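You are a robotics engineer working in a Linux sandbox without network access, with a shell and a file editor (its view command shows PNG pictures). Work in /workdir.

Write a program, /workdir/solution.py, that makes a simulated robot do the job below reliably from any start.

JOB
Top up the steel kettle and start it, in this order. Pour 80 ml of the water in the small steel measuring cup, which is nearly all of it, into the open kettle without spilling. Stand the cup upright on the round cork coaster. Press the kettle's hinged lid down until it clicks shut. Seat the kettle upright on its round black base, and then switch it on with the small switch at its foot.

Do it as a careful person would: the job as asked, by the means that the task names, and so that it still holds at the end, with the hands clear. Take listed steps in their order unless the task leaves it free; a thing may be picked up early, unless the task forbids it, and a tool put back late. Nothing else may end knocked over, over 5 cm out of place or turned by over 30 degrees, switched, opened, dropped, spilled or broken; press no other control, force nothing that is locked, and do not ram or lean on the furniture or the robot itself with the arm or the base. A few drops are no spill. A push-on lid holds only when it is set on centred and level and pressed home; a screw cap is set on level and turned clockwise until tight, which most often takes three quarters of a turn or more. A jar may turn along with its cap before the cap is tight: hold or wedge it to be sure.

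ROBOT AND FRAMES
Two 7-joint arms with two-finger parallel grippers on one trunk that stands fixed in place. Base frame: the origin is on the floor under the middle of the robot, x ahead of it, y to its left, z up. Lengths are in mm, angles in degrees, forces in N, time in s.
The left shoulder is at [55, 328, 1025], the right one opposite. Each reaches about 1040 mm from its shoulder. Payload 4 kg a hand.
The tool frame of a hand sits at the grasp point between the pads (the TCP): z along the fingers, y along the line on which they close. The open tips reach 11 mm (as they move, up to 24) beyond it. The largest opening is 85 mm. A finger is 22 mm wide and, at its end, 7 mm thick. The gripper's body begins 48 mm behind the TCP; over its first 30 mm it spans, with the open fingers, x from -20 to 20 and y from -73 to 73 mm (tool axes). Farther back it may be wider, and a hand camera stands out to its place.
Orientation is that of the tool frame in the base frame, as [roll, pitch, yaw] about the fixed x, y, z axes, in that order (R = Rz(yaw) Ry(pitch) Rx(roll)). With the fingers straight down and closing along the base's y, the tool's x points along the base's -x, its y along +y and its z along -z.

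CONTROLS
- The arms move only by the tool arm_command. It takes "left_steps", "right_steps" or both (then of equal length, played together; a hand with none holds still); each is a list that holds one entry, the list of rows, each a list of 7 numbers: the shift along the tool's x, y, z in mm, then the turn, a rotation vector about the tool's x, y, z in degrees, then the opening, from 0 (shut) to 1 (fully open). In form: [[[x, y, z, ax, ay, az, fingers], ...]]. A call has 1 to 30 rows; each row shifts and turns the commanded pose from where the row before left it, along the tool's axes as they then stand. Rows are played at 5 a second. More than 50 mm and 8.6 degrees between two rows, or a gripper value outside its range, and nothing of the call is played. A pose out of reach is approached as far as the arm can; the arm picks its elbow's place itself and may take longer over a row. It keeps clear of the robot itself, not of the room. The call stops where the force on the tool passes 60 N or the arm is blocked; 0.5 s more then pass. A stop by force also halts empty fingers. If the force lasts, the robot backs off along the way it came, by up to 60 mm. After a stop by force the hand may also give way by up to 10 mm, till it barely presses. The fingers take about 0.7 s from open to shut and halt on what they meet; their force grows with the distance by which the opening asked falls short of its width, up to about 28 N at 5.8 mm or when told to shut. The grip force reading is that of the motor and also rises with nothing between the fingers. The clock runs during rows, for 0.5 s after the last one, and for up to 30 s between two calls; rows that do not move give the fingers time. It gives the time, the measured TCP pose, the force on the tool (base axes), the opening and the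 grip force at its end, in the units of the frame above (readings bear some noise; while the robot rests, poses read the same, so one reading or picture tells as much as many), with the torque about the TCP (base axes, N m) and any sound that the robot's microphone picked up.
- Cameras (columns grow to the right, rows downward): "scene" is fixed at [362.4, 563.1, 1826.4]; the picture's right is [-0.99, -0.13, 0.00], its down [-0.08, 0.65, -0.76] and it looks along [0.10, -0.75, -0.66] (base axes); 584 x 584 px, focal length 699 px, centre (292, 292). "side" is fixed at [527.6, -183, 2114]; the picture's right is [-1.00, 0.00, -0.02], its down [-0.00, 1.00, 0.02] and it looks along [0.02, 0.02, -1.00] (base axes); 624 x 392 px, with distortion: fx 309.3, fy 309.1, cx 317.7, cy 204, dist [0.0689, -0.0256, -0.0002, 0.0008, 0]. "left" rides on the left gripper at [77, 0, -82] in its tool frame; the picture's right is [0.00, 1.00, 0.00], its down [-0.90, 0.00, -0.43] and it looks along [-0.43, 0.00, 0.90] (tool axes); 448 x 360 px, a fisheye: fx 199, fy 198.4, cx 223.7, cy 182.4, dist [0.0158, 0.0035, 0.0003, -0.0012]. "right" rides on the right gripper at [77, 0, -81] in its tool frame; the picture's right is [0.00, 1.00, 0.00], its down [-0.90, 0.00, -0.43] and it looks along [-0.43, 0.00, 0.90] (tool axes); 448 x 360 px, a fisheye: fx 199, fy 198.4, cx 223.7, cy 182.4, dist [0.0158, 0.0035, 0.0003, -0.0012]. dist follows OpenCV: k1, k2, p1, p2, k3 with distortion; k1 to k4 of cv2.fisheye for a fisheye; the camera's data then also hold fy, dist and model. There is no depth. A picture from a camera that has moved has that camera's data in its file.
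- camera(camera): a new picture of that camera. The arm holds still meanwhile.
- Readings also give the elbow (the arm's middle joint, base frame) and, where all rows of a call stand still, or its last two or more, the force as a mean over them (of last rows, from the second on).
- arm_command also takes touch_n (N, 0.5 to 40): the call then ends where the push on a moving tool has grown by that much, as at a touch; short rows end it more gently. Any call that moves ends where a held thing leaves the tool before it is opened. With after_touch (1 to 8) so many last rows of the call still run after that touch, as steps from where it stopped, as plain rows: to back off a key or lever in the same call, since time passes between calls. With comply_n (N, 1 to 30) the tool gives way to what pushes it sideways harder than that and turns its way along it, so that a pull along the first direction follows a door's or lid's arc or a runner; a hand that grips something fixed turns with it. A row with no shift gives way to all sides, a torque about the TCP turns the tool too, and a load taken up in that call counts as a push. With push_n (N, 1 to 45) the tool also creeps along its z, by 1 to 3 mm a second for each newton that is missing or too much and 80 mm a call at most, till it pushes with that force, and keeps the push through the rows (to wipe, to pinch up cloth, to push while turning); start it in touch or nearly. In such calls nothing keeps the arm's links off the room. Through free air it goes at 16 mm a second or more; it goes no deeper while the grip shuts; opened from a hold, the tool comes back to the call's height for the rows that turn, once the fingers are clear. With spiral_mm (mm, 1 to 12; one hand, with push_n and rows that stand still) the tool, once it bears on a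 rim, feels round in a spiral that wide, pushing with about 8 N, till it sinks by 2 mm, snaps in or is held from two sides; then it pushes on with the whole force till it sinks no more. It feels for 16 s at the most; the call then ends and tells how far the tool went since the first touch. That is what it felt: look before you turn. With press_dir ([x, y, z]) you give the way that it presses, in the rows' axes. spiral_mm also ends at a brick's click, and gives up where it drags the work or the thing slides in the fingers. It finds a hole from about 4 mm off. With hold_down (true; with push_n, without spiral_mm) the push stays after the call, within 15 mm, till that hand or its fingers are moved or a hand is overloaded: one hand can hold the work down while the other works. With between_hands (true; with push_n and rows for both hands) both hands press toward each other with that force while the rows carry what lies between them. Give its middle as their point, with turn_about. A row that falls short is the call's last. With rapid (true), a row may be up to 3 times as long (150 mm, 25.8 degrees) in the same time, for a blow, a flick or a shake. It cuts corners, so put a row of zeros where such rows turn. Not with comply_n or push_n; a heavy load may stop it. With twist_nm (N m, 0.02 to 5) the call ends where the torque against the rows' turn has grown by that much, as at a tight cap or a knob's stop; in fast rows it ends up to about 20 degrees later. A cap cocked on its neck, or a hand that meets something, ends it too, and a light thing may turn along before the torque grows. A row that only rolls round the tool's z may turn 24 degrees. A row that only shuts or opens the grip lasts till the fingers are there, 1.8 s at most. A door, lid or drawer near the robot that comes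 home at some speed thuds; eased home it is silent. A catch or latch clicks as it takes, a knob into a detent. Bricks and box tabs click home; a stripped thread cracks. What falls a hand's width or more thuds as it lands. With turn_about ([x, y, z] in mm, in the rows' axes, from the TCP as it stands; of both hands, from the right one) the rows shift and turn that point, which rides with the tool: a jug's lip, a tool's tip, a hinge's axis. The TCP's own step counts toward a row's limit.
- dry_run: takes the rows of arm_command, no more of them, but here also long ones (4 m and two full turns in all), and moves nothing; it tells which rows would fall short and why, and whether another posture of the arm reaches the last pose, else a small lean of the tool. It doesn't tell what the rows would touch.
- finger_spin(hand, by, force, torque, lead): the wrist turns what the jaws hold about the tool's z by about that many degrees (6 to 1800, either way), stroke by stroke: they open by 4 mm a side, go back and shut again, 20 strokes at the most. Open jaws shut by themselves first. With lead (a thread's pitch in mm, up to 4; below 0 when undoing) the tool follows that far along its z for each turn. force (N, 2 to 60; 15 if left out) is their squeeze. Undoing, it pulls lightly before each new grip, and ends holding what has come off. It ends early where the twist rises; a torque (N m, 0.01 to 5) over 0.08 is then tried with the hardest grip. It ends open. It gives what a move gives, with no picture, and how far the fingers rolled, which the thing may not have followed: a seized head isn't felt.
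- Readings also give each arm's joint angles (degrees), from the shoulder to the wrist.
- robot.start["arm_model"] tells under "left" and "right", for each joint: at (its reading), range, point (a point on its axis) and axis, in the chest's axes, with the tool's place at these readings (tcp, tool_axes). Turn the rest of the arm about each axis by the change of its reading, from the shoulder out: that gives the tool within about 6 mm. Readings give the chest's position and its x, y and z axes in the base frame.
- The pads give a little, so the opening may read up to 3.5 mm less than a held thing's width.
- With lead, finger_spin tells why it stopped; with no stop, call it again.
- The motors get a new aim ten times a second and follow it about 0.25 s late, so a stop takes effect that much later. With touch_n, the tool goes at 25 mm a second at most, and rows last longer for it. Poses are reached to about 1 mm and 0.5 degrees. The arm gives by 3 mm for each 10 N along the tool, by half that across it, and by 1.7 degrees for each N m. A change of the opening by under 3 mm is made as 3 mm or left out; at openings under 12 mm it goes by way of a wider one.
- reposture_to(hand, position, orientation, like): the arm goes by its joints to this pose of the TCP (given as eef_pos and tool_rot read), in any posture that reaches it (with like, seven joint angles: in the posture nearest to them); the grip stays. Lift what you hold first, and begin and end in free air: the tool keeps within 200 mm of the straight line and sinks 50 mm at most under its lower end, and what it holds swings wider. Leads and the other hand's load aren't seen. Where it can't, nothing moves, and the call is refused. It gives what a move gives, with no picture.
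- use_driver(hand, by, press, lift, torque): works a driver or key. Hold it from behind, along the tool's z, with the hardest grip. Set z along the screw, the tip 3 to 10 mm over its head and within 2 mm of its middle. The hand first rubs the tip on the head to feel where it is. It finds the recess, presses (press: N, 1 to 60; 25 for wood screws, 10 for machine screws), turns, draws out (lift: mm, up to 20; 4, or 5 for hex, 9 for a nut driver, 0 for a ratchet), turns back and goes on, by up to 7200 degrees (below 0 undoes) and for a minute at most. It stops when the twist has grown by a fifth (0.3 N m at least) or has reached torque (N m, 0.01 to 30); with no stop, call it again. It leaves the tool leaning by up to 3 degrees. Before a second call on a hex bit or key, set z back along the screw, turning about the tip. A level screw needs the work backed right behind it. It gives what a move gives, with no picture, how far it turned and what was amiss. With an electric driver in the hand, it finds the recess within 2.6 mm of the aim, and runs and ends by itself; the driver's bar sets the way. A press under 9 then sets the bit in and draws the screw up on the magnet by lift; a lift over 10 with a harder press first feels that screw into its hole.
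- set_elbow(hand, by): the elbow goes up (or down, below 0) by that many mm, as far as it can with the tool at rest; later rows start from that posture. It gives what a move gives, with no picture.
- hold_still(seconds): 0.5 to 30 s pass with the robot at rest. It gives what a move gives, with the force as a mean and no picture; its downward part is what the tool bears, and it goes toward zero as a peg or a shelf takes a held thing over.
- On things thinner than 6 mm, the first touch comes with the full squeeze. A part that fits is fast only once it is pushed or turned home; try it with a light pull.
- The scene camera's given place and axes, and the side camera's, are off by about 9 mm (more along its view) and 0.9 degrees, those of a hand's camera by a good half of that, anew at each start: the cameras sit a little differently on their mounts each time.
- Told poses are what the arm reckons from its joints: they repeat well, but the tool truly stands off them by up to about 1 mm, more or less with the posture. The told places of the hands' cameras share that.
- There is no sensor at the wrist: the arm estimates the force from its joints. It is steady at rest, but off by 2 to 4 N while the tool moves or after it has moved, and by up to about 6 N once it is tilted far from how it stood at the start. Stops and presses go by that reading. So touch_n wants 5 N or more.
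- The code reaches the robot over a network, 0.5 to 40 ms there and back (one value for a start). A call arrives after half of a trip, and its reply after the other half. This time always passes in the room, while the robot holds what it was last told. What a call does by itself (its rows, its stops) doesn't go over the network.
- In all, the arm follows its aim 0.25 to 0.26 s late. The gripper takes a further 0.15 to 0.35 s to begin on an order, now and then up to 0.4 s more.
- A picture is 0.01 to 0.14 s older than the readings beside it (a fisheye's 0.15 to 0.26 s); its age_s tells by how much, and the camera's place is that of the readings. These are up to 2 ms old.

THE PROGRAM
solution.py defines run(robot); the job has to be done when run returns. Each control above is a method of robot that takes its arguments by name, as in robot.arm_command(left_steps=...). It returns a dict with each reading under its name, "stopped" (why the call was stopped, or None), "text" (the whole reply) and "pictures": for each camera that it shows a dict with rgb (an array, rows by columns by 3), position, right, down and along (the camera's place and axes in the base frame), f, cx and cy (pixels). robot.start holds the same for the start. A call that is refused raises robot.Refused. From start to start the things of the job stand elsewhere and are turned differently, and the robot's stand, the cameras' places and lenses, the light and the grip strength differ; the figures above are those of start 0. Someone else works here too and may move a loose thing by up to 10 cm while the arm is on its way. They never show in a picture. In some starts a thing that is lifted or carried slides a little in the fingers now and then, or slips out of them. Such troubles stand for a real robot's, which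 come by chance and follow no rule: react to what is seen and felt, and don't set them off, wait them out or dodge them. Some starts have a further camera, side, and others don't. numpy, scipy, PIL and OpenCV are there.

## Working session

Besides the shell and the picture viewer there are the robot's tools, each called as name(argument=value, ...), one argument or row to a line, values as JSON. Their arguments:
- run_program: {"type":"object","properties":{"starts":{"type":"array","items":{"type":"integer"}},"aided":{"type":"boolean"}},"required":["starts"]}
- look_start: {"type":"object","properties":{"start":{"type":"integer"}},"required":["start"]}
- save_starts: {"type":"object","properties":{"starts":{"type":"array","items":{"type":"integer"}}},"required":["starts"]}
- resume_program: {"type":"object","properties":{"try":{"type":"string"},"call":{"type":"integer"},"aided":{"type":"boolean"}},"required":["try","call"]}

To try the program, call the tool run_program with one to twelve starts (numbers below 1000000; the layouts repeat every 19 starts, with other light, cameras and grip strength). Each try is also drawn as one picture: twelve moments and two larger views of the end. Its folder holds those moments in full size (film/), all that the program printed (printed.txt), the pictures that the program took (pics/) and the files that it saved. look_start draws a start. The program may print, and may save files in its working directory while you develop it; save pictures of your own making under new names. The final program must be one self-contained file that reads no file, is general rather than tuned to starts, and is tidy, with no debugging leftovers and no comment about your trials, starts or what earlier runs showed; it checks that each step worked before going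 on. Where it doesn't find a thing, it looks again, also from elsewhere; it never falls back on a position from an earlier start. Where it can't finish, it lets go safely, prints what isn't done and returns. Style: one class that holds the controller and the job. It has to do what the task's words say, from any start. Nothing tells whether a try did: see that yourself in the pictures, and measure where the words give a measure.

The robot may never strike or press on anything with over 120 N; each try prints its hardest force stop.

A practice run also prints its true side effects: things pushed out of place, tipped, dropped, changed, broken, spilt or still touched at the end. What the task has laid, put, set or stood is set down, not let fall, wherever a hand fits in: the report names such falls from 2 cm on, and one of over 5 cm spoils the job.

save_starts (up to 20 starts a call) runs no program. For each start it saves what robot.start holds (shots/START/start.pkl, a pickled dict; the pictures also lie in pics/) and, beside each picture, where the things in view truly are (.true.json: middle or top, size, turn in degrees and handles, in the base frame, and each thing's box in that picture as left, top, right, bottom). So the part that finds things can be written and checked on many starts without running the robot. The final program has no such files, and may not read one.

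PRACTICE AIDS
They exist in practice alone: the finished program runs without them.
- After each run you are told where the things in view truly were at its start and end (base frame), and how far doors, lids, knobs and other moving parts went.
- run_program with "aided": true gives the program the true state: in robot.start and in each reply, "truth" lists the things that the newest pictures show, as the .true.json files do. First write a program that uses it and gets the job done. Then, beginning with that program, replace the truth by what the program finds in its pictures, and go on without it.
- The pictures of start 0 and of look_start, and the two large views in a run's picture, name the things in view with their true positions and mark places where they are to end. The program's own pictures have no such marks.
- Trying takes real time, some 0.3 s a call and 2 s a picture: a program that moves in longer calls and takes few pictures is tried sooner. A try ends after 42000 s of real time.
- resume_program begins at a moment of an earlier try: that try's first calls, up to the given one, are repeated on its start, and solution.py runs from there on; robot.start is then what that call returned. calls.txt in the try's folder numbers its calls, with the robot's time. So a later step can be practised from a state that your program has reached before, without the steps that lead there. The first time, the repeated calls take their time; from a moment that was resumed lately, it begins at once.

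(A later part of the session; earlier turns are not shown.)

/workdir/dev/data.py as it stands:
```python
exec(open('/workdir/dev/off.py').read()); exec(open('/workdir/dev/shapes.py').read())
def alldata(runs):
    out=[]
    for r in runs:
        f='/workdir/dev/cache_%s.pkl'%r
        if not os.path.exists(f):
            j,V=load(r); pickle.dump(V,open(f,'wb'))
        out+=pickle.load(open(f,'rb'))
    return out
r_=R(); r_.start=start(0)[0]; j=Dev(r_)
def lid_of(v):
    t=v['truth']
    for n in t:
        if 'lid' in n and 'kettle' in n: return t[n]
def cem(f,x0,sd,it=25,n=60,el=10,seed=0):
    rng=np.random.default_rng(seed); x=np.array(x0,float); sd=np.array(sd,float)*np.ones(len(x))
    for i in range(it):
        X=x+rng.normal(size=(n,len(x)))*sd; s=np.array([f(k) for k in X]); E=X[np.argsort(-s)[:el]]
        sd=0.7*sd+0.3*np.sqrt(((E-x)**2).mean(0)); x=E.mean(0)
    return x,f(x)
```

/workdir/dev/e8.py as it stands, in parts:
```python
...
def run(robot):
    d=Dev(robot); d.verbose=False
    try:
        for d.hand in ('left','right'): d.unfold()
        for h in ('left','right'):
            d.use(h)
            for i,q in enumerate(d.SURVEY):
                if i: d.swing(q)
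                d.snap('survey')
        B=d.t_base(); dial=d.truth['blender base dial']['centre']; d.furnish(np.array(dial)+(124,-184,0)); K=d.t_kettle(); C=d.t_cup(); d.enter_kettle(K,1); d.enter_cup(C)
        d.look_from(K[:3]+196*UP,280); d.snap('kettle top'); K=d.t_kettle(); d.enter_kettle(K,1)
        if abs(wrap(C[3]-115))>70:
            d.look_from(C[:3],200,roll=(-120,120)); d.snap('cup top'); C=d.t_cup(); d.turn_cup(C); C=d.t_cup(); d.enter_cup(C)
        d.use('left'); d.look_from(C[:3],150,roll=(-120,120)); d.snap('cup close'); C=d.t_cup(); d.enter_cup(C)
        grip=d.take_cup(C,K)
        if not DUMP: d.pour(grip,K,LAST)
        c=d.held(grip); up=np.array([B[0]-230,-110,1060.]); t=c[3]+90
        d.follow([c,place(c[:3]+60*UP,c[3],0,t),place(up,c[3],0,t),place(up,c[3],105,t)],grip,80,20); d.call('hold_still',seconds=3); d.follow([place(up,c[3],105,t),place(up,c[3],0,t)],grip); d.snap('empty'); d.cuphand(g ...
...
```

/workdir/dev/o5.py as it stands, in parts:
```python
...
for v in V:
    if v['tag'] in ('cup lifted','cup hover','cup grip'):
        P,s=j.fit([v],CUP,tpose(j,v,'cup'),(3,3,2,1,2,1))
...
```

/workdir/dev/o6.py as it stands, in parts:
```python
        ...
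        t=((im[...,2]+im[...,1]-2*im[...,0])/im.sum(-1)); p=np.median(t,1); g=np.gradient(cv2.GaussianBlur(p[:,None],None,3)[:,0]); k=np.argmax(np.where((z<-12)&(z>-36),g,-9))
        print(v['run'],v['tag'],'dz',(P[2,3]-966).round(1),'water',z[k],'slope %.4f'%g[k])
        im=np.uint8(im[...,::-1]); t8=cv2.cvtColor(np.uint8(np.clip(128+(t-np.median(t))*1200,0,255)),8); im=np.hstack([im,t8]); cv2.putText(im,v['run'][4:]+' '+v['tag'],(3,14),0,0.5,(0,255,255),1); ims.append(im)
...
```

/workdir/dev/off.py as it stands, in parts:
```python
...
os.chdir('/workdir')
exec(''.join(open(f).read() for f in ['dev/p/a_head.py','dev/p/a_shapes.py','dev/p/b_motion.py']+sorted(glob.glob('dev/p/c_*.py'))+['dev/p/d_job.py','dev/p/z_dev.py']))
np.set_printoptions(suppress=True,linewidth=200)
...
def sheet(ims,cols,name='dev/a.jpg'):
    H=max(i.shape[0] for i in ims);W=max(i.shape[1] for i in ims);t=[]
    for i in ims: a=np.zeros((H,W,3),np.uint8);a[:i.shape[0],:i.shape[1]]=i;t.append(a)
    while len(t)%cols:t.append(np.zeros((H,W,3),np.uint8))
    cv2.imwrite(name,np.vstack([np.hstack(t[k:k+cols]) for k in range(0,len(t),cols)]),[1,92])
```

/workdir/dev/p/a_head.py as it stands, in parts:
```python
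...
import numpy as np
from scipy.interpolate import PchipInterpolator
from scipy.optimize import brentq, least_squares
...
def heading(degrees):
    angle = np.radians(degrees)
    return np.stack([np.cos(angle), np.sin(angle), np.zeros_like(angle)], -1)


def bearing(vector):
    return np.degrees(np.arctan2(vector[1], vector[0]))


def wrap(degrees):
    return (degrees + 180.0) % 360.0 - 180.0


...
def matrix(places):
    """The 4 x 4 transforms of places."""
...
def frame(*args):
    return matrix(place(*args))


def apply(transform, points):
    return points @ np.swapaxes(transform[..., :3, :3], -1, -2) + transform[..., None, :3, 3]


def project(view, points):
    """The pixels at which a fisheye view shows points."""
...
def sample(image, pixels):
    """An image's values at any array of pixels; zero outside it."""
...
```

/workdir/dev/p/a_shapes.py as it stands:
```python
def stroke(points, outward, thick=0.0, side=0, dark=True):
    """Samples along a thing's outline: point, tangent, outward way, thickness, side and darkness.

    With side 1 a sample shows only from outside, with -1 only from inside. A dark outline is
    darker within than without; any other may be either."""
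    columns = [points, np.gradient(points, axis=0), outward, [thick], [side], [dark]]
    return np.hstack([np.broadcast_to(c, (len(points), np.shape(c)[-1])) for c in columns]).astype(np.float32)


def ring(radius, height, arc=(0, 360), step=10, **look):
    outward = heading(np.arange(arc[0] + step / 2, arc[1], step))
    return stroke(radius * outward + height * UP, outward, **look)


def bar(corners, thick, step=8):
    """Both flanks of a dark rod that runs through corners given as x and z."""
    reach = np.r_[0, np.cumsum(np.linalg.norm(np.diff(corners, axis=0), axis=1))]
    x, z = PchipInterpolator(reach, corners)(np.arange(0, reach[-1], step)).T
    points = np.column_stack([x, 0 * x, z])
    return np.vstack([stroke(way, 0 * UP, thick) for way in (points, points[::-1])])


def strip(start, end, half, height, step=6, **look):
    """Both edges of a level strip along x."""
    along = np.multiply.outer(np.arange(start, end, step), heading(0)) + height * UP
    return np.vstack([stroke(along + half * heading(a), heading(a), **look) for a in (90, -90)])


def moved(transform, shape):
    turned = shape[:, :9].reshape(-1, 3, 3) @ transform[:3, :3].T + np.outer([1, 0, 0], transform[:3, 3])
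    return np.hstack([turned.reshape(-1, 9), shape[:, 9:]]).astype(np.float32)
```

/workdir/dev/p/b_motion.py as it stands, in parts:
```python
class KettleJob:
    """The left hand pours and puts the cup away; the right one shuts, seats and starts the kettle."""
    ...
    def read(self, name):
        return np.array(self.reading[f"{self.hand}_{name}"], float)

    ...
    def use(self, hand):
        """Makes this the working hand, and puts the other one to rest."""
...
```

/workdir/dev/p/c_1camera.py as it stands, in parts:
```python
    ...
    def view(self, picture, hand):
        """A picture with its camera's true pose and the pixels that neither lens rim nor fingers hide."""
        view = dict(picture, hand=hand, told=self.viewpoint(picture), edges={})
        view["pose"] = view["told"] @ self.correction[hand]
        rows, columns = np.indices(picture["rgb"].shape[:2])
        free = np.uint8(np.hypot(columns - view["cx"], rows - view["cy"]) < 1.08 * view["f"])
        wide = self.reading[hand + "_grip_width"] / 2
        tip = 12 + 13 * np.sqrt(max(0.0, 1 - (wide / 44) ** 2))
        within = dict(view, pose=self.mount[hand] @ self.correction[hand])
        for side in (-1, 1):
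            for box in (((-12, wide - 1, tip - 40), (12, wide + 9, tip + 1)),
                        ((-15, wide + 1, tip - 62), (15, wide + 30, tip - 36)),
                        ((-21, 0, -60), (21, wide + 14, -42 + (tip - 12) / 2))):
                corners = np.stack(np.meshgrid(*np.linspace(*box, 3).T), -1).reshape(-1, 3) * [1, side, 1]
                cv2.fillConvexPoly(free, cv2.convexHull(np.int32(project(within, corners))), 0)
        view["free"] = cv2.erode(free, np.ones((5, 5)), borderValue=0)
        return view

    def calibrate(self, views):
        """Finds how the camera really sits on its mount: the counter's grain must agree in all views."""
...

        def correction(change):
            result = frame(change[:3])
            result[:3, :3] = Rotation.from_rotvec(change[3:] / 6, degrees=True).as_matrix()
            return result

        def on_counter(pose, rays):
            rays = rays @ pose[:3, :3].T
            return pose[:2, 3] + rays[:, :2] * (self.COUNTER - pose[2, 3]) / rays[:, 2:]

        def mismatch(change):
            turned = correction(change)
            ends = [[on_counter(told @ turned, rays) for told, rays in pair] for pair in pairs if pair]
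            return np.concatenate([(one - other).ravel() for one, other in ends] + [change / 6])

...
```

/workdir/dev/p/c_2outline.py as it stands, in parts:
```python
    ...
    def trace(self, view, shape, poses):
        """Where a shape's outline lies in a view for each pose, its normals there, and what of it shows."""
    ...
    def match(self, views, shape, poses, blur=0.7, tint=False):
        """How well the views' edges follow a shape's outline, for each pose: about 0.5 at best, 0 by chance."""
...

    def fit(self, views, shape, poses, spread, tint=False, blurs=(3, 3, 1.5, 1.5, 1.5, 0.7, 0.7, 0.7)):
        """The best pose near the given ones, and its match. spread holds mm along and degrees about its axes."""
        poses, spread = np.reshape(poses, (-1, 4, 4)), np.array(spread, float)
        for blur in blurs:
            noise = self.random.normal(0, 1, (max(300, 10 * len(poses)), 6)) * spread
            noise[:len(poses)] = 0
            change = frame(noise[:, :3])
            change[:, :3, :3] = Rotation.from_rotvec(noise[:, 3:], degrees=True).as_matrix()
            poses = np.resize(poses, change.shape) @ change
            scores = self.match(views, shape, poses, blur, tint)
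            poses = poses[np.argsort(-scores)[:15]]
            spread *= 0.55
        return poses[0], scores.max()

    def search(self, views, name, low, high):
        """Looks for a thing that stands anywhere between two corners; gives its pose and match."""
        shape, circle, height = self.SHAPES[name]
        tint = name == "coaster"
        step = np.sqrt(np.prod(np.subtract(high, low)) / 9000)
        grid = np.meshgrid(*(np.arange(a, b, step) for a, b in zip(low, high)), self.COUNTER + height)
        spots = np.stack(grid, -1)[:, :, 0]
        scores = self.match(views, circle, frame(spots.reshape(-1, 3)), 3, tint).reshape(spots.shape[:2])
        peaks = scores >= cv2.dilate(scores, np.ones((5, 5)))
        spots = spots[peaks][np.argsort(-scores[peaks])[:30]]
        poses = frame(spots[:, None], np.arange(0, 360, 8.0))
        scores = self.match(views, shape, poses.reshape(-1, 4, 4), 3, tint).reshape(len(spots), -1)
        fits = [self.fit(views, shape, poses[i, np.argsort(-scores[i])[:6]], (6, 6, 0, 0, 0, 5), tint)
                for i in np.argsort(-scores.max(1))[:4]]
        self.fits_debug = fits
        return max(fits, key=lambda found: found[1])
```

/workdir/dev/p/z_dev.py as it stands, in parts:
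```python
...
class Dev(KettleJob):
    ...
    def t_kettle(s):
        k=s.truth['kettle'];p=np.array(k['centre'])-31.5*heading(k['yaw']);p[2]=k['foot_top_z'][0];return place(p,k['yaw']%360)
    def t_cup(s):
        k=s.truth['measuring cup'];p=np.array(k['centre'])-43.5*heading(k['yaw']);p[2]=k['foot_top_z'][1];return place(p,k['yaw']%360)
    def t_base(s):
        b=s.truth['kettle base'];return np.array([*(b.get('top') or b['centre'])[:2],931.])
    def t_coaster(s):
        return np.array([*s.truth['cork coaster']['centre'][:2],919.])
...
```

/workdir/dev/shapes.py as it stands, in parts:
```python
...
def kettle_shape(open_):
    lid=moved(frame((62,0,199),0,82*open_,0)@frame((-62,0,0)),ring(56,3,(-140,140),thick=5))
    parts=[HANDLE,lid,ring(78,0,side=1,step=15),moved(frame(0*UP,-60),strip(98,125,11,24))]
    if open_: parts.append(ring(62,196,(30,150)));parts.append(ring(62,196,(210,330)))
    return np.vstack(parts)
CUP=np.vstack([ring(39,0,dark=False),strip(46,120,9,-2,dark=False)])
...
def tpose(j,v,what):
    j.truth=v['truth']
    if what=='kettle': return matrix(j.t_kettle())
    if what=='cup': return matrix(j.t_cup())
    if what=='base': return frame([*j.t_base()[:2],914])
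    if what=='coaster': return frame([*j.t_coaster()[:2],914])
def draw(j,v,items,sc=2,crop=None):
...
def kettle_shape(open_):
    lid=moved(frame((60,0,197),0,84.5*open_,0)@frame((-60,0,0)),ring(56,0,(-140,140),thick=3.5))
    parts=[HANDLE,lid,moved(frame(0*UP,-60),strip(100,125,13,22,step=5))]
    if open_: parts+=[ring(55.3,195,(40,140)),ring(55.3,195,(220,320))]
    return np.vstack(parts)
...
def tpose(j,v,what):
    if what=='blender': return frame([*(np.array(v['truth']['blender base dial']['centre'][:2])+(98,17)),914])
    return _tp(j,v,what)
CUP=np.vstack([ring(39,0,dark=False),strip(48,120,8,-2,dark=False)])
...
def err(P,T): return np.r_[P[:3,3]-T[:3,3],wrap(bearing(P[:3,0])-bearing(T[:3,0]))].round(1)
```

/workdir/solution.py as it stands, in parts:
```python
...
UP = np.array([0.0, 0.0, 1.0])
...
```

View /workdir/dev/a.jpg

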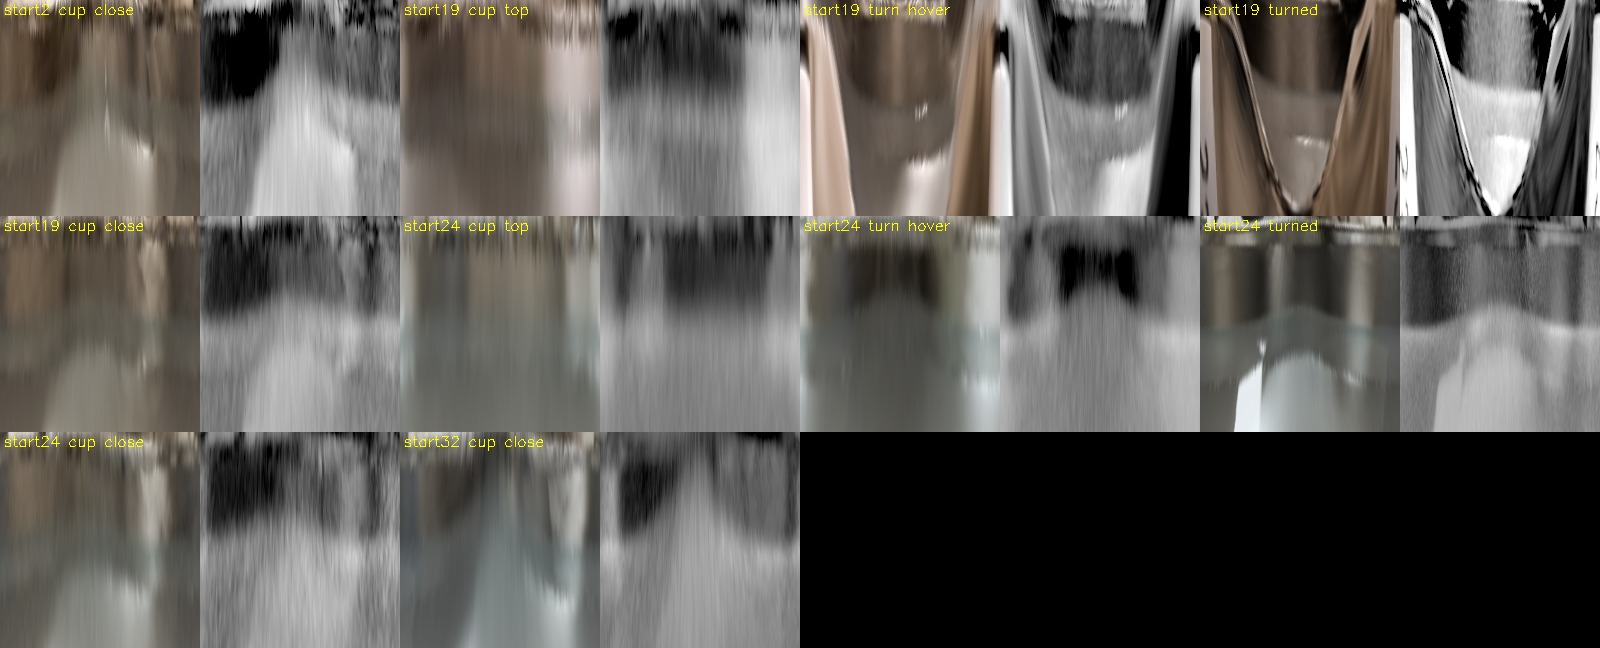

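```bash
cd /workdir; python - <<'EOF'
s=open('dev/p/c_2outline.py').read()
a=s.index("    def fit("); b=s.index("    def search(")
s=s[:a]+'''    def fit(self, views, shape, guess, spread, tint=False):
        """The best pose near a guess, and its match. spread holds mm along and degrees about its axes."""
        best = np.zeros((1, 6))
        for blur in (3, 3, 3, 1.5, 1.5, 1.5, 1.5, 0.7, 0.7, 0.7, 0.7):
            steps = self.random.normal(0, 1, (400, 6)) * np.exp(-self.random.uniform(0, 5 - blur, (400, 6)))
            tries = np.resize(best, steps.shape)
            tries += steps + (tries - self.random.permutation(tries)) * self.random.uniform(-1, 1, (400, 1))
            tries[:len(best)] = best
            poses = guess @ displaced(tries * spread)
            scores = self.match(views, shape, poses, blur, tint)
            order = np.argsort(0.002 * (tries ** 2).sum(1) - scores)
            best = tries[order[:20]]
        return poses[order[0]], scores[order[0]]

'''+s[b:]
s=s.replace("np.arange(0, 360, 8.0)","np.arange(0, 360, 4.0)").replace("poses[i, np.argsort(-scores[i])[:6]]","poses[i, scores[i].argmax()]")
open('dev/p/c_2outline.py','w').write(s)
s=open('dev/p/a_head.py').read()
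s=s.replace('''def apply(''','''def displaced(changes):
    """The transforms that shift by three numbers (mm) and turn by three more (degrees)."""
    result = frame(changes[..., :3])
    result[..., :3, :3] = Rotation.from_rotvec(changes[..., 3:], degrees=True).as_matrix()
    return result


def apply(''')
open('dev/p/a_head.py','w').write(s)
s=open('dev/p/c_1camera.py').read()
a=s.index("        def correction(change):"); b=s.index("        def on_counter")
s=s[:a]+s[b:]
s=s.replace("correction(change)","displaced(change)").replace("[change / 6]","[change * [0.2, 0.2, 0.2, 2, 2, 2]]")
s=s.replace("((-21, 0, -60), (21, wide + 14, -42 + (tip - 12) / 2))","((-21, 0, -60), (21, 58, -42 + (tip - 12) / 2))")
open('dev/p/c_1camera.py','w').write(s)
EOF
cat > dev/o7.py <<'EOF'
exec(open('/workdir/dev/data.py').read())
runs=['023_start2','023_start19','023_start24','023_start32']
for run in runs:
    V=alldata([run]); print(run)
    for h,sets in (('left',[(),('cup close',),('cup close','cup hover'),('cup close','cup hover','cup open','by coaster','left on coaster','over coaster')]),('right',[(),('kettle top',),('base',),('kettle top','cup top','turn hover','base','kettle turned','kettle shut','kettle hover','switch hover','kturn hover')])):
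        for extra in sets:
            for v in V: v['pose']=v['told']@(j.correction[h] if extra else np.eye(4))
            vs=[v for v in V if v['hand']==h and v['tag'] in ('survey',)+extra]
            j.calibrate(vs); o=[]
            for v in V:
                if v['hand']!=h: continue
                v['pose']=v['told']@j.correction[h]
                name={'cup close':'cup','cup hover':'cup','cup open':'cup','kettle top':'open kettle','kettle turned':'kettle','turn hover':'cup','base':'base'}.get(v['tag'])
                if name:
                    T=tpose(j,v,name.split()[-1]); P,s=j.fit([v],j.SHAPES[name][0],T@frame((3,-3,0),3),(6,6,0,0,0,5)); e=np.linalg.inv(T)@P; o.append('%s %.1f %.1f %.0f'%(v['tag'],e[0,3],e[1,3],bearing(e[:3,0])))
            print(' ',h,len(extra),j.cal_debug[0],j.cal_debug[1],' | '.join(o))
EOF
time python dev/o7.py
```

```text
023_start2
  left 0 [-2.7  0.6 -5.   0.  -0.   0.3] 1246 cup close 4.6 2.2 -3 | cup hover 4.9 1.2 1 | cup open 5.5 1.7 0
  left 1 [-3.3 -0.6 -4.6 -0.1  0.   0.3] 1463 cup close 3.9 1.2 -0 | cup hover 3.8 0.7 1 | cup open 4.5 1.3 -0
  left 2 [-3.9 -1.6 -4.1 -0.2  0.1  0.4] 1896 cup close 3.7 0.5 -0 | cup hover 3.0 0.3 1 | cup open 3.6 0.8 -0
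  left 6 [-4.3 -1.3 -3.7 -0.2  0.1  0.4] 5440 cup close 3.5 0.4 -0 | cup hover 3.1 -0.2 1 | cup open 3.7 0.4 0
  right 0 [-0.5  6.9 -5.6  0.  -0.1 -0. ] 857 kettle top 2.8 1.1 -0 | base -2.9 -2.2 3 | kettle turned -0.5 -2.7 0
  right 1 [-0.8  8.6 -6.2  0.2 -0.1 -0.1] 1884 kettle top 3.9 1.1 -1 | base -3.8 -1.9 3 | kettle turned -0.9 -3.5 0
  right 1 [-0.6  7.8 -5.5  0.1 -0.1 -0. ] 1179 kettle top 3.1 1.4 -1 | base -3.3 -2.0 3 | kettle turned -0.6 -3.1 -0
  right 9 [-1.3  6.7 -3.3  0.1 -0.1 -0.1] 8302 kettle top 2.6 0.9 -1 | base -2.1 -1.8 3 | kettle turned -1.1 -1.9 0
023_start19
  left 0 [ 0.1  4.2 10.2 -0.3 -0.  -0.4] 1580 cup close 1.4 2.3 -0 | cup hover 2.0 0.1 2 | cup open 2.6 1.3 1
  left 1 [-0.4  3.6 11.7 -0.4  0.  -0.4] 1786 cup close 1.6 1.2 -3 | cup hover 0.6 0.7 1 | cup open 1.3 1.0 1
  left 2 [-0.7  4.  11.8 -0.3  0.1 -0.4] 2156 cup close 2.1 0.9 -3 | cup hover 1.0 0.6 1 | cup open 1.7 1.0 0
  left 6 [-1.   4.4 12.1 -0.3  0.1 -0.4] 5602 cup close 2.4 0.8 -3 | cup hover 1.3 0.4 0 | cup open 1.9 0.6 1
  right 0 [0.2 0.  4.1 0.4 0.3 0.3] 1216 kettle top -0.2 0.5 1 | turn hover 2.3 -4.4 3 | base 1.5 -1.5 4 | kettle turned 1.4 -0.6 1
  right 1 [ 0.4 -0.2  3.6  0.4  0.3  0.4] 2476 kettle top -0.5 0.6 1 | turn hover 2.3 -4.5 3 | base 1.6 -1.8 3 | kettle turned 1.6 -0.7 1
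  right 1 [0.3 0.1 4.5 0.4 0.3 0.4] 1357 kettle top -0.3 0.5 1 | turn hover 2.4 -4.3 2 | base 1.6 -1.5 3 | kettle turned 1.4 -0.7 1
  right 9 [-0.7 -1.1  3.8  0.3  0.3  0.4] 10959 kettle top -1.1 -0.1 0 | turn hover 3.2 -3.6 2 | base 2.1 -1.1 4 | kettle turned 1.3 0.1 1
023_start24
  left 0 [-0.2  5.   3.1 -0.6  0.4  0.4] 1282 cup close 1.1 0.6 -1 | cup hover 2.0 -1.3 1 | cup open 2.3 -1.2 0
  left 1 [-0.1  4.1  4.2 -0.7  0.4  0.2] 1492 cup close 0.8 0.4 -1 | cup hover 1.0 -1.1 1 | cup open 1.4 -1.1 1
  left 2 [-0.3  4.   4.2 -0.7  0.4  0.2] 1827 cup close 0.7 0.2 -1 | cup hover 1.1 -1.4 1 | cup open 1.3 -1.2 0
  left 6 [-1.4  4.6  5.4 -0.7  0.5  0.2] 4553 cup close 1.8 -1.4 0 | cup hover 1.2 -2.0 1 | cup open 1.9 -2.6 1
  right 0 [ 3.   2.4  2.7 -0.3  0.5 -0.7] 1143 kettle top 0.3 0.3 -0 | turn hover 4.7 0.4 0 | base 0.7 -0.3 2 | kettle turned -0.8 -1.7 1
  right 1 [ 2.6  2.3  0.9 -0.4  0.5 -0.8] 2523 kettle top 0.6 0.1 -0 | turn hover 4.4 0.0 0 | base 0.4 -0.5 3 | kettle turned -0.7 -1.5 0
  right 1 [ 2.8  2.   2.6 -0.4  0.5 -0.7] 1390 kettle top 0.0 -0.0 -0 | turn hover 4.0 0.2 0 | base 0.5 -0.2 3 | kettle turned -0.5 -1.0 0
  right 9 [ 2.6  0.4  1.6 -0.5  0.5 -0.8] 11692 kettle top -0.6 -0.3 -0 | turn hover 2.5 0.1 0 | base 1.2 -0.5 4 | kettle turned -0.2 -0.4 0
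023_start32
  left 0 [-0.1  1.5 -2.4  0.5 -0.1 -0.3] 1498 cup close 2.9 1.6 0 | cup hover 2.0 2.0 0 | cup open 4.0 1.4 0
  left 1 [-0.3  0.2 -2.   0.4 -0.1 -0.3] 1629 cup close 2.8 1.4 0 | cup hover 1.0 1.9 0 | cup open 2.8 1.2 1
  left 2 [-0.3  0.1 -1.9  0.4 -0.1 -0.3] 1938 cup close 2.2 1.4 0 | cup hover 1.0 1.9 0 | cup open 2.9 1.1 1
  left 6 [-0.3 -0.5 -2.2  0.3 -0.1 -0.3] 2385 cup close 1.6 1.4 0 | cup hover 0.5 2.0 0 | cup open 2.1 1.6 0
  right 0 [-4.2 -2.1  6.5  0.   0.3  0.4] 1154 kettle top -0.4 -0.7 1
  right 1 [-4.3 -1.9  4.5  0.   0.3  0.2] 2306 kettle top -0.1 -0.3 1
  right 1 [-4.2 -2.   6.5  0.   0.3  0.4] 1136 kettle top -0.3 -1.0 1
  right 9 [-4.3 -1.9  4.5  0.   0.3  0.2] 2303 kettle top -0.0 -0.5 1
real	0m11.189s
user	0m17.554s
sys	0m0.322s
```

```bash
cd /workdir; cat > dev/o8.py <<'EOF'
exec(open('/workdir/dev/data.py').read())
import matplotlib; matplotlib.use('Agg'); import matplotlib.pyplot as plt
V=alldata(['023_start2','023_start19','023_start24','023_start32'])
fig,ax=plt.subplots(3,4,figsize=(16,10)); 
for v in V:
    if v['tag'] in ('cup open','cup lifted','cup hover','by coaster'):
        c=['cup hover','cup open','cup lifted','by coaster'].index(v['tag'])
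        P,s=j.fit([v],CUP[:36],tpose(j,v,'cup'),(4,4,4,0,0,0))
        a=np.linspace(140,220,60); z=np.arange(8,-55,-0.25); r=38+ (z/52)*8
        pts=heading(a)[None]*r[:,None,None]+z[:,None,None]*UP
        im=sample(v['rgb'].astype(np.float32),project(v,apply(P,pts.reshape(-1,3)).reshape(len(z),-1,3)))
        t=((im[...,2]+im[...,1]-2*im[...,0])/im.sum(-1)); p=t.mean(1); g=np.gradient(cv2.GaussianBlur(p[:,None],None,3)[:,0]); k=np.argmax(np.where((z<-12)&(z>-34),g,-9))
        print(v['run'],v['tag'],err(P,tpose(j,v,'cup')),'water',z[k],'slope %.4f'%g[k])
        ax[0,c].plot(z,im.mean((1,2)),label=v['run']); ax[1,c].plot(z,p-p[80]); ax[2,c].plot(z,g); ax[0,c].set_title(v['tag'])
for a in ax.ravel(): a.grid()
ax[0,0].legend(); plt.tight_layout(); plt.savefig('dev/a.png',dpi=80)
EOF
python dev/o8.py
```

```text
Traceback (most recent call last):
  File "/workdir/dev/o8.py", line 2, in <module>
    import matplotlib; matplotlib.use('Agg'); import matplotlib.pyplot as plt
    ^^^^^^^^^^^^^^^^^
ModuleNotFoundError: No module named 'matplotlib'
```

```bash
cd /workdir; cat >> dev/data.py <<'EOF'
COL=[(0,0,255),(0,160,0),(255,0,0),(0,160,200),(200,0,200),(160,160,0),(0,0,0),(120,120,120)]
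def plot(curves,title='',w=400,h=280,yr=None):
    im=np.full((h,w,3),255,np.uint8); X=np.concatenate([c[0] for c in curves]);Y=np.concatenate([c[1] for c in curves])
    x0,x1=X.min(),X.max(); y0,y1=yr or (Y.min(),Y.max()+1e-9)
    for g in np.arange(np.ceil(x0/10)*10,x1,10): u=int((g-x0)/(x1-x0)*(w-1)); cv2.line(im,(u,0),(u,h),(220,220,220)); cv2.putText(im,'%g'%g,(u,h-3),0,0.35,(0,0,0))
    for i,(x,y) in enumerate(curves): cv2.polylines(im,[np.int32(np.c_[(x-x0)/(x1-x0)*(w-1),(1-(y-y0)/(y1-y0))*(h-1)]*16)],False,COL[i%8],1,cv2.LINE_AA,4)
    cv2.putText(im,'%s [%.3g %.3g]'%(title,y0,y1),(3,12),0,0.4,(0,0,0)); return im
EOF
cat > dev/o8.py <<'EOF'
exec(open('/workdir/dev/data.py').read())
V=alldata(['023_start2','023_start19','023_start24','023_start32']); tags=['cup hover','cup open','cup lifted','by coaster']
C={}
for v in V:
    if v['tag'] in tags:
        c=tags.index(v['tag'])
        P,s=j.fit([v],CUP[:36],tpose(j,v,'cup'),(4,4,4,0,0,0))
        a=np.linspace(140,220,60); z=np.arange(8,-55,-0.25); r=38+ (z/52)*8
        pts=heading(a)[None]*r[:,None,None]+z[:,None,None]*UP
        im=sample(v['rgb'].astype(np.float32),project(v,apply(P,pts.reshape(-1,3)).reshape(len(z),-1,3)))
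        t=((im[...,2]+im[...,1]-2*im[...,0])/im.sum(-1)); p=t.mean(1); g=np.gradient(cv2.GaussianBlur(p[:,None],None,3)[:,0]); k=np.argmax(np.where((z<-12)&(z>-34),g,-9))
        print(v['run'],v['tag'],err(P,tpose(j,v,'cup')),'water',z[k],'slope %.4f'%g[k])
        for i,y in enumerate((im.mean((1,2)),p-p[80],g)): C.setdefault((i,c),[]).append((z,y))
sheet([plot(C[i,c],tags[c]) for i in range(3) for c in range(4)],4)
EOF
python dev/o8.py
```

```text
023_start2 cup hover [-1.6  6.6  3.4  0. ] water -24.0 slope 0.0029
023_start2 cup open [-2.1  6.2  1.8  0. ] water -24.0 slope 0.0044
023_start2 cup lifted [-2.   5.7  2.5  0. ] water -24.25 slope 0.0049
023_start2 by coaster [-0.5  5.8  1.7  0. ] water -12.75 slope 0.0002
023_start19 cup hover [-1.3  3.7  3.7  0. ] water -23.5 slope 0.0032
023_start19 cup open [-1.7  3.1  2.3  0. ] water -24.5 slope 0.0047
023_start19 cup lifted [-2.5  3.6  2.7  0. ] water -24.25 slope 0.0048
023_start19 by coaster [-0.9  2.8  1.5  0. ] water -15.75 slope 0.0002
023_start24 cup hover [1.4 2.2 0.8 0. ] water -23.25 slope 0.0027
023_start24 cup open [ 1.6 -0.4 -5.3  0. ] water -21.0 slope 0.0042
023_start24 cup lifted [0.7 2.4 2.4 0. ] water -24.75 slope 0.0046
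023_start24 by coaster [2.  2.5 2.1 0. ] water -17.25 slope 0.0001
023_start32 cup hover [2.  4.1 4.2 0. ] water -23.5 slope 0.0031
023_start32 cup open [2.3 5.  1.9 0. ] water -24.5 slope 0.0047
023_start32 cup lifted [1.9 4.7 2.2 0. ] water -24.5 slope 0.0047
```

View /workdir/dev/a.jpg

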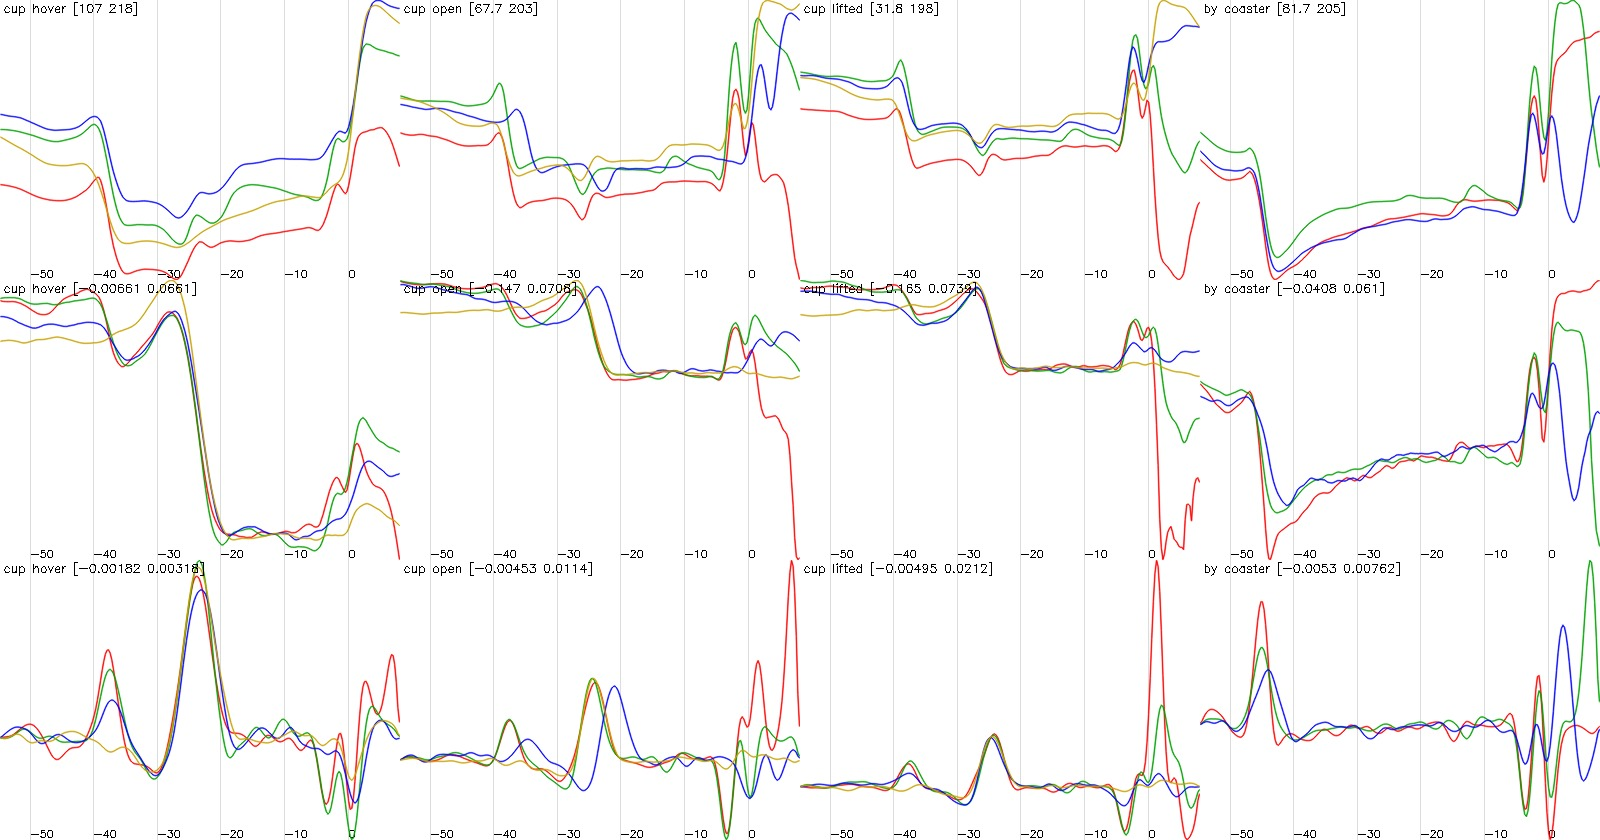

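```bash
cd /workdir; cat >> dev/shapes.py <<'EOF'
CUP=np.vstack([ring(39.7,0,dark=False),strip(48,120,8,-2,dark=False)])
KettleJob.SHAPES['cup']=(CUP,ring(39,0,step=15,dark=False),52)
EOF
cat > dev/o9.py <<'EOF'
exec(open('/workdir/dev/data.py').read())
V=alldata(['023_start2','023_start19','023_start24','023_start32']); ims=[]
def e6(T,P):
    e=np.linalg.inv(T)@P; return np.r_[e[:3,3],Rotation.from_matrix(e[:3,:3]).as_rotvec(degrees=True)].round(1)
for v in V:
    if v['tag'] in ('cup lifted','empty','by coaster','over coaster'):
        T=tpose(j,v,'cup'); G=frame((72,0,-2))
        P,s=j.fit([v],moved(np.linalg.inv(G),CUP),T@G@displaced(np.array([3,0,2,0,-4,0.])),(5,2,4,1,5,1.5)); P=P@np.linalg.inv(G)
        print(v['run'],v['tag'],e6(T,P),'%.2f'%s,v['truth']['measuring cup']['tilt'])
for v in V:
    if v['tag'] in ('kettle lifted','kettle front','over base'):
        T=tpose(j,v,'kettle'); G=frame((125,0,116))
        P,s=j.fit([v],moved(np.linalg.inv(G),kettle_shape(0)),T@G@displaced(np.array([2,2,2,2,-2,2.])),(3,4,4,3,3,4)); P=P@np.linalg.inv(G)
        print(v['run'],v['tag'],e6(T,P),'%.2f'%s,v['truth']['kettle']['tilt'],'kettle' in v['seen'])
        if v['tag']=='over base': ims.append(draw(j,v,[(kettle_shape(0),P)],1.6,570))
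sheet(ims,3)
EOF
python dev/o9.py
```

```text
023_start2 cup lifted [3.9 1.6 0.  0.9 0.6 0.3] 0.36 0
023_start2 empty [ 5.4  1.5  0.1  0.3 -1.4  0.2] 0.31 0
023_start2 by coaster [ 3.4  2.6 -0.7  1.1 -0.4  0.2] 0.37 0
023_start2 over coaster [ 3.5  2.3 -3.8 -0.6 -3.8  1. ] 0.35 0
023_start19 cup lifted [ 1.6  2.4  0.6 -0.1  0.8 -0.9] 0.34 0
023_start19 empty [ 2.   2.2  1.2  0.9 -1.   0. ] 0.34 0
023_start19 by coaster [ 1.4  1.7  0.6  0.4 -0.6 -0.6] 0.40 0
023_start19 over coaster [ 1.7  2.  -1.5  2.1 -3.6 -1.5] 0.36 0
023_start24 cup lifted [ 0.8 -0.6  0.8  0.2  0.1 -0.1] 0.27 0
023_start24 empty [ 1.3 -0.   0.2 -0.1 -0.6 -0.6] 0.33 0
023_start24 by coaster [ 1.2 -0.8  0.3 -0.  -0.   0.4] 0.38 0
023_start24 over coaster [ 3.2  2.2 -0.7  1.7 -3.  -1.1] 0.29 0
023_start32 cup lifted [ 3.6  1.1  0.4  0.4 -0.3  0.4] 0.35 0
023_start32 empty [ -2.5  -1.2 -10.4  -4.2  -1.2   1. ] 0.20 78
023_start2 kettle lifted [-5.5 -9.3  9.5 -1.4  3.3  2.3] 0.46 3 True
023_start2 kettle front [ -2.8 -17.    9.2  -2.2   3.6   3.3] 0.48 3 True
023_start2 over base [ -4.3 -13.    8.7  -1.5   3.4   3.4] 0.46 3 True
023_start19 kettle lifted [-4.8 -9.   6.3  1.2  3.2  4.9] 0.41 1 True
023_start19 kettle front [-6.3 -5.7  5.8  1.   3.   3.9] 0.42 1 True
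023_start19 over base [-4.9 -7.5  6.   1.2  2.7  5.1] 0.41 1 True
023_start24 kettle lifted [ -2.3 -10.9   3.6  -0.6   1.2   3.2] 0.50 1 True
023_start24 kettle front [ -2.5 -11.5   3.8  -0.7   1.3   3.3] 0.44 1 True
023_start24 over base [ -2.1 -10.3   3.3  -0.6   1.2   3.5] 0.47 1 True
```

View /workdir/dev/a.jpg

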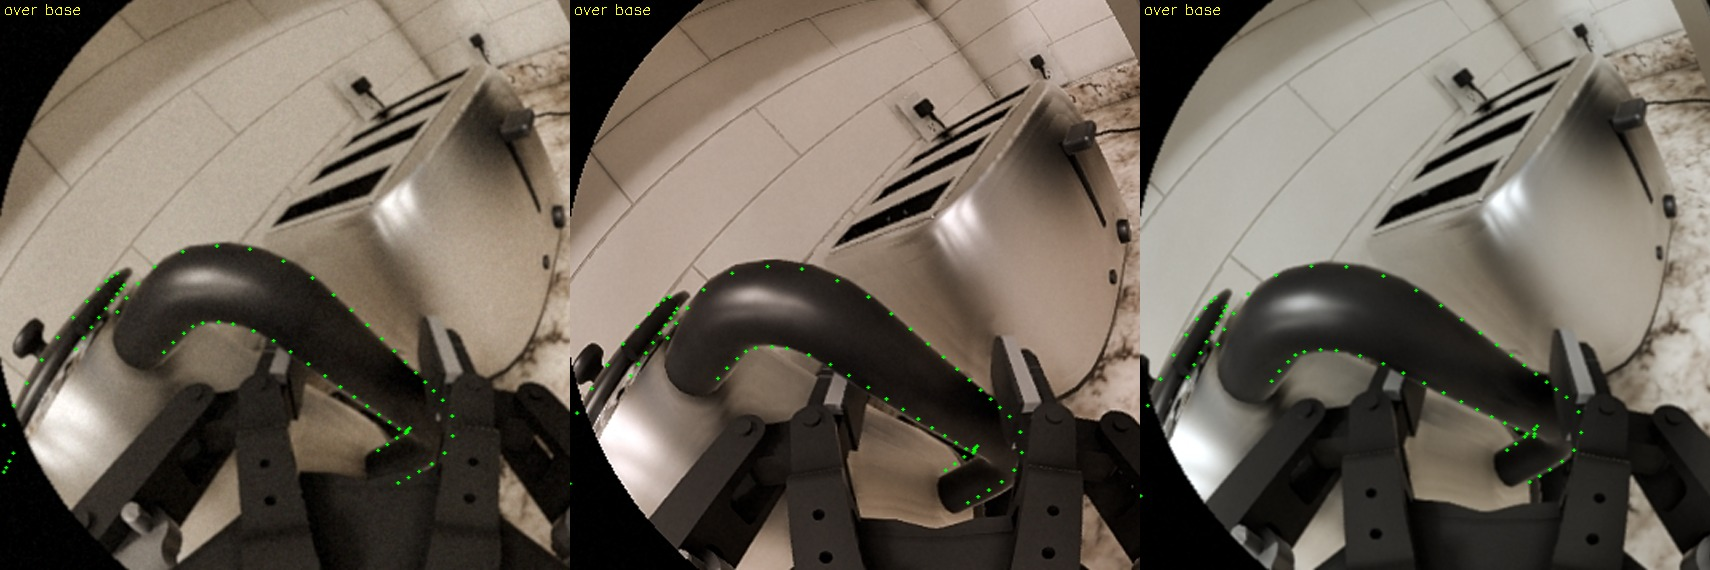

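```bash
cd /workdir; python - <<'EOF'
s=open('dev/p/a_shapes.py').read()
a=s.index("def bar("); b=s.index("def strip(")
s=s[:a]+'''def bar(corners, step=6):
    """Both flanks of a dark rod that runs through corners given as x, z and half its thickness."""
    reach = np.r_[0, np.cumsum(np.linalg.norm(np.diff(corners, axis=0), axis=1))]
    x, z, thick = CubicSpline(reach, corners)(np.arange(0, reach[-1], step)).T
    points = np.column_stack([x, 0 * x, z])
    return np.vstack([stroke(points[::way], 0 * UP, thick[::way]) for way in (1, -1)])


'''+s[b:]
s=s.replace("[thick], [side]","np.reshape(thick, (-1, 1)), [side]")
open('dev/p/a_shapes.py','w').write(s)
s=open('dev/p/a_head.py').read().replace('PchipInterpolator','CubicSpline'); open('dev/p/a_head.py','w').write(s)
EOF
cat > dev/shapes.py <<'EOF'
HX=np.array([(68,178,11),(92,179,11),(111,171,11),(121.5,152,11),(124.7,114,11),(125.8,78,10),(121,54,9),(106,44,8),(82,42,8)],float)
def kettle_shape(open_,H=None):
    lid=moved(frame((60,0,197),0,84.5*open_,0)@frame((-60,0,0)),ring(56,0,(-140,140),thick=3.5))
    parts=[bar(HX if H is None else H),lid,moved(frame(0*UP,-60),strip(100,125,13,22,step=5))]
    if open_: parts+=[ring(55.3,195,(40,140)),ring(55.3,195,(220,320))]
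    return np.vstack(parts)
CUP=np.vstack([ring(39.7,0,dark=False),strip(48,120,8,-2,dark=False)])
BASE=np.vstack([ring(90,20,side=-1),ring(89,0,side=1)])
COASTER=ring(48,2)
BLENDER=ring(57,165,dark=False)
KettleJob.SHAPES={'open kettle':(kettle_shape(1),ring(55.3,195,step=15),0),'kettle':(kettle_shape(0),ring(59,197,step=15),0),'cup':(CUP,ring(39,0,step=15,dark=False),52),'base':(BASE,BASE[::2],0),'coaster':(COASTER,COASTER,0),'blender':(BLENDER,BLENDER,0)}
def err(P,T): return np.r_[P[:3,3]-T[:3,3],wrap(bearing(P[:3,0])-bearing(T[:3,0]))].round(1)
def e6(T,P):
    e=np.linalg.inv(T)@P; return np.r_[e[:3,3],Rotation.from_matrix(e[:3,:3]).as_rotvec(degrees=True)].round(1)
def tpose(j,v,what):
    j.truth=v['truth']
    if what=='kettle': return matrix(j.t_kettle())
    if what=='cup': return matrix(j.t_cup())
    if what=='base': return frame([*j.t_base()[:2],914])
    if what=='coaster': return frame([*j.t_coaster()[:2],914])
    if what=='blender': return frame([*(np.array(v['truth']['blender base dial']['centre'][:2])+(98,17)),914])
def draw(j,v,items,sc=2,crop=None):
    im=cv2.resize(v['rgb'][...,::-1],None,fx=sc,fy=sc,interpolation=cv2.INTER_CUBIC); allp=[]
    for shape,pose in items:
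        p,n,s=j.trace(v,shape,pose[None]); 
        for a,b,c in zip(p[0],n[0],s[0]):
            if c:
                a=(a+0.5)*sc-0.5; allp.append(a); cv2.circle(im,tuple(np.int32(np.round(a*16))),20,(0,255,0),-1,cv2.LINE_AA,4)
    if crop:
        c=(np.min(allp,0)+np.max(allp,0))/2; x0,y0=np.int32(np.clip(c-crop/2,0,np.array(im.shape[1::-1])-crop)); im=im[y0:y0+crop,x0:x0+crop].copy()
    cv2.putText(im,v['tag'],(3,14),0,0.5,(0,255,255),1); return im
EOF
cat > dev/o10.py <<'EOF'
exec(open('/workdir/dev/data.py').read())
V=alldata(['023_start2','023_start19','023_start24'])
side=[v for v in V if v['tag'] in('kettle hover','kettle open','switch hover','over switch','retreated','kettle turned','on base') and 'kettle' in v['seen']]
X=HX.copy(); T=[tpose(j,v,'kettle') for v in side]
for rnd in range(3):
    P=[j.fit([v],kettle_shape(0,X),t,(1.5,1.5,1.5,0,0,0.4))[0] for v,t in zip(side,T)]
    print(np.mean([e6(t,p) for t,p in zip(T,P)],0).round(1),np.std([e6(t,p) for t,p in zip(T,P)],0).round(1))
    sd=np.tile([1,1,0.7],(len(X),1)); sd[[0,-1],0]=0; sd[3:6,1]=0; sd[[1,7],0]=0
    x,s=cem(lambda x:np.mean([j.match([v],bar(x.reshape(-1,3)),p[None],1.0)[0] for v,p in zip(side,P)]),X.ravel(),sd.ravel(),25,seed=rnd); X=x.reshape(-1,3); print(X.round(1).tolist(),s)
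def ls(x): return ring(x[0],x[1],(-130,130),thick=x[2])
x,s=cem(lambda x:np.mean([j.match([v],ls(x),p[None],1.0)[0] for v,p in zip(side,P)]),[56,197,3.5],1,12); print(x,s)
ims=[draw(j,v,[(kettle_shape(0,X),p)],1.6,530) for v,p in zip(side,P) if v['run']=='023_start24' and v['tag'] in('kettle hover','kettle open','switch hover')]
sheet(ims,3)
for v in V:
    if v['tag'] in ('kettle lifted','kettle front','over base'):
        T=tpose(j,v,'kettle'); G=frame((125,0,116))
        P,s=j.fit([v],moved(np.linalg.inv(G),kettle_shape(0,X)),T@G@displaced(np.array([2,2,2,2,-2,2.])),(3,4,4,3,3,4)); P=P@np.linalg.inv(G)
        print(v['run'],v['tag'],e6(T,P),'%.2f'%s,v['truth']['kettle']['tilt'],'centre err',(apply(P,np.array([[31.5,0,98]]))[0]-v['truth']['kettle']['centre']).round(1))
EOF
time python dev/o10.py
```

```text
[ 0.4 -1.3  0.2  0.   0.  -0. ] [1.1 0.9 2.1 0.  0.  0.3]
[[68.0, 177.8, 12.0], [92.0, 177.8, 11.6], [110.6, 172.5, 11.5], [121.9, 152.0, 11.5], [124.1, 114.0, 10.8], [126.3, 78.0, 10.3], [120.4, 54.9, 9.8], [106.0, 45.3, 9.6], [82.0, 39.5, 10.4]] 0.40724435
[ 0.6 -1.8  0.3  0.   0.   0. ] [1.3 1.  1.9 0.  0.  0.4]
[[68.0, 177.4, 12.2], [92.0, 177.7, 11.5], [112.1, 171.5, 11.4], [121.9, 152.0, 11.2], [124.0, 114.0, 10.8], [126.3, 78.0, 10.2], [120.5, 55.2, 10.0], [106.0, 45.5, 9.9], [82.0, 38.9, 10.9]] 0.42670336
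[ 0.7 -1.8  0.4  0.   0.  -0.1] [1.4 1.  1.9 0.  0.  0.4]
[[68.0, 177.4, 12.1], [92.0, 177.7, 11.4], [111.4, 172.1, 11.3], [121.9, 152.0, 11.2], [124.0, 114.0, 10.7], [126.4, 78.0, 10.3], [120.9, 55.5, 10.1], [106.0, 45.5, 9.8], [82.0, 39.1, 10.8]] 0.42664373
[ 56.00356058 197.39930934   3.09274473] 0.34806457
023_start2 kettle lifted [-3.8 -7.2  8.5 -0.4  2.5  2.4] 0.50 3 centre err [-4.6 -2.2  0. ]
023_start2 kettle front [-1.5 -6.   7.4 -1.3  2.3 -0.4] 0.49 3 centre err [-4.4  1.6  0.1]
023_start2 over base [ -3.3 -11.8   8.6  -1.7   2.9   2.2] 0.48 3 centre err [-6.2  4.8 -0.2]
023_start19 kettle lifted [ 4.4 -8.2  2.1 -1.8 -0.2  0.1] 0.44 1 centre err [-3.8 -5.3  0.2]
023_start19 kettle front [-3.2  0.7  4.6  1.4  1.7  1. ] 0.42 1 centre err [-0.4  1.   2.6]
023_start19 over base [-2.9 -4.1  5.6  1.1  1.8  3.2] 0.44 1 centre err [-2.8  3.1  2.5]
023_start24 kettle lifted [-0.6 -4.3  2.8  1.   0.3  2. ] 0.52 1 centre err [-4.6 -1.6  1.6]
023_start24 kettle front [-1.2 -3.5  2.4  0.9  0.2  2. ] 0.47 1 centre err [-1.8  3.7  0.3]
023_start24 over base [ 0.9 -6.9  2.4  0.   0.1  2.1] 0.50 1 centre err [-4.5  3.8  0.3]
real	0m48.870s
user	0m48.754s
sys	0m0.292s
```

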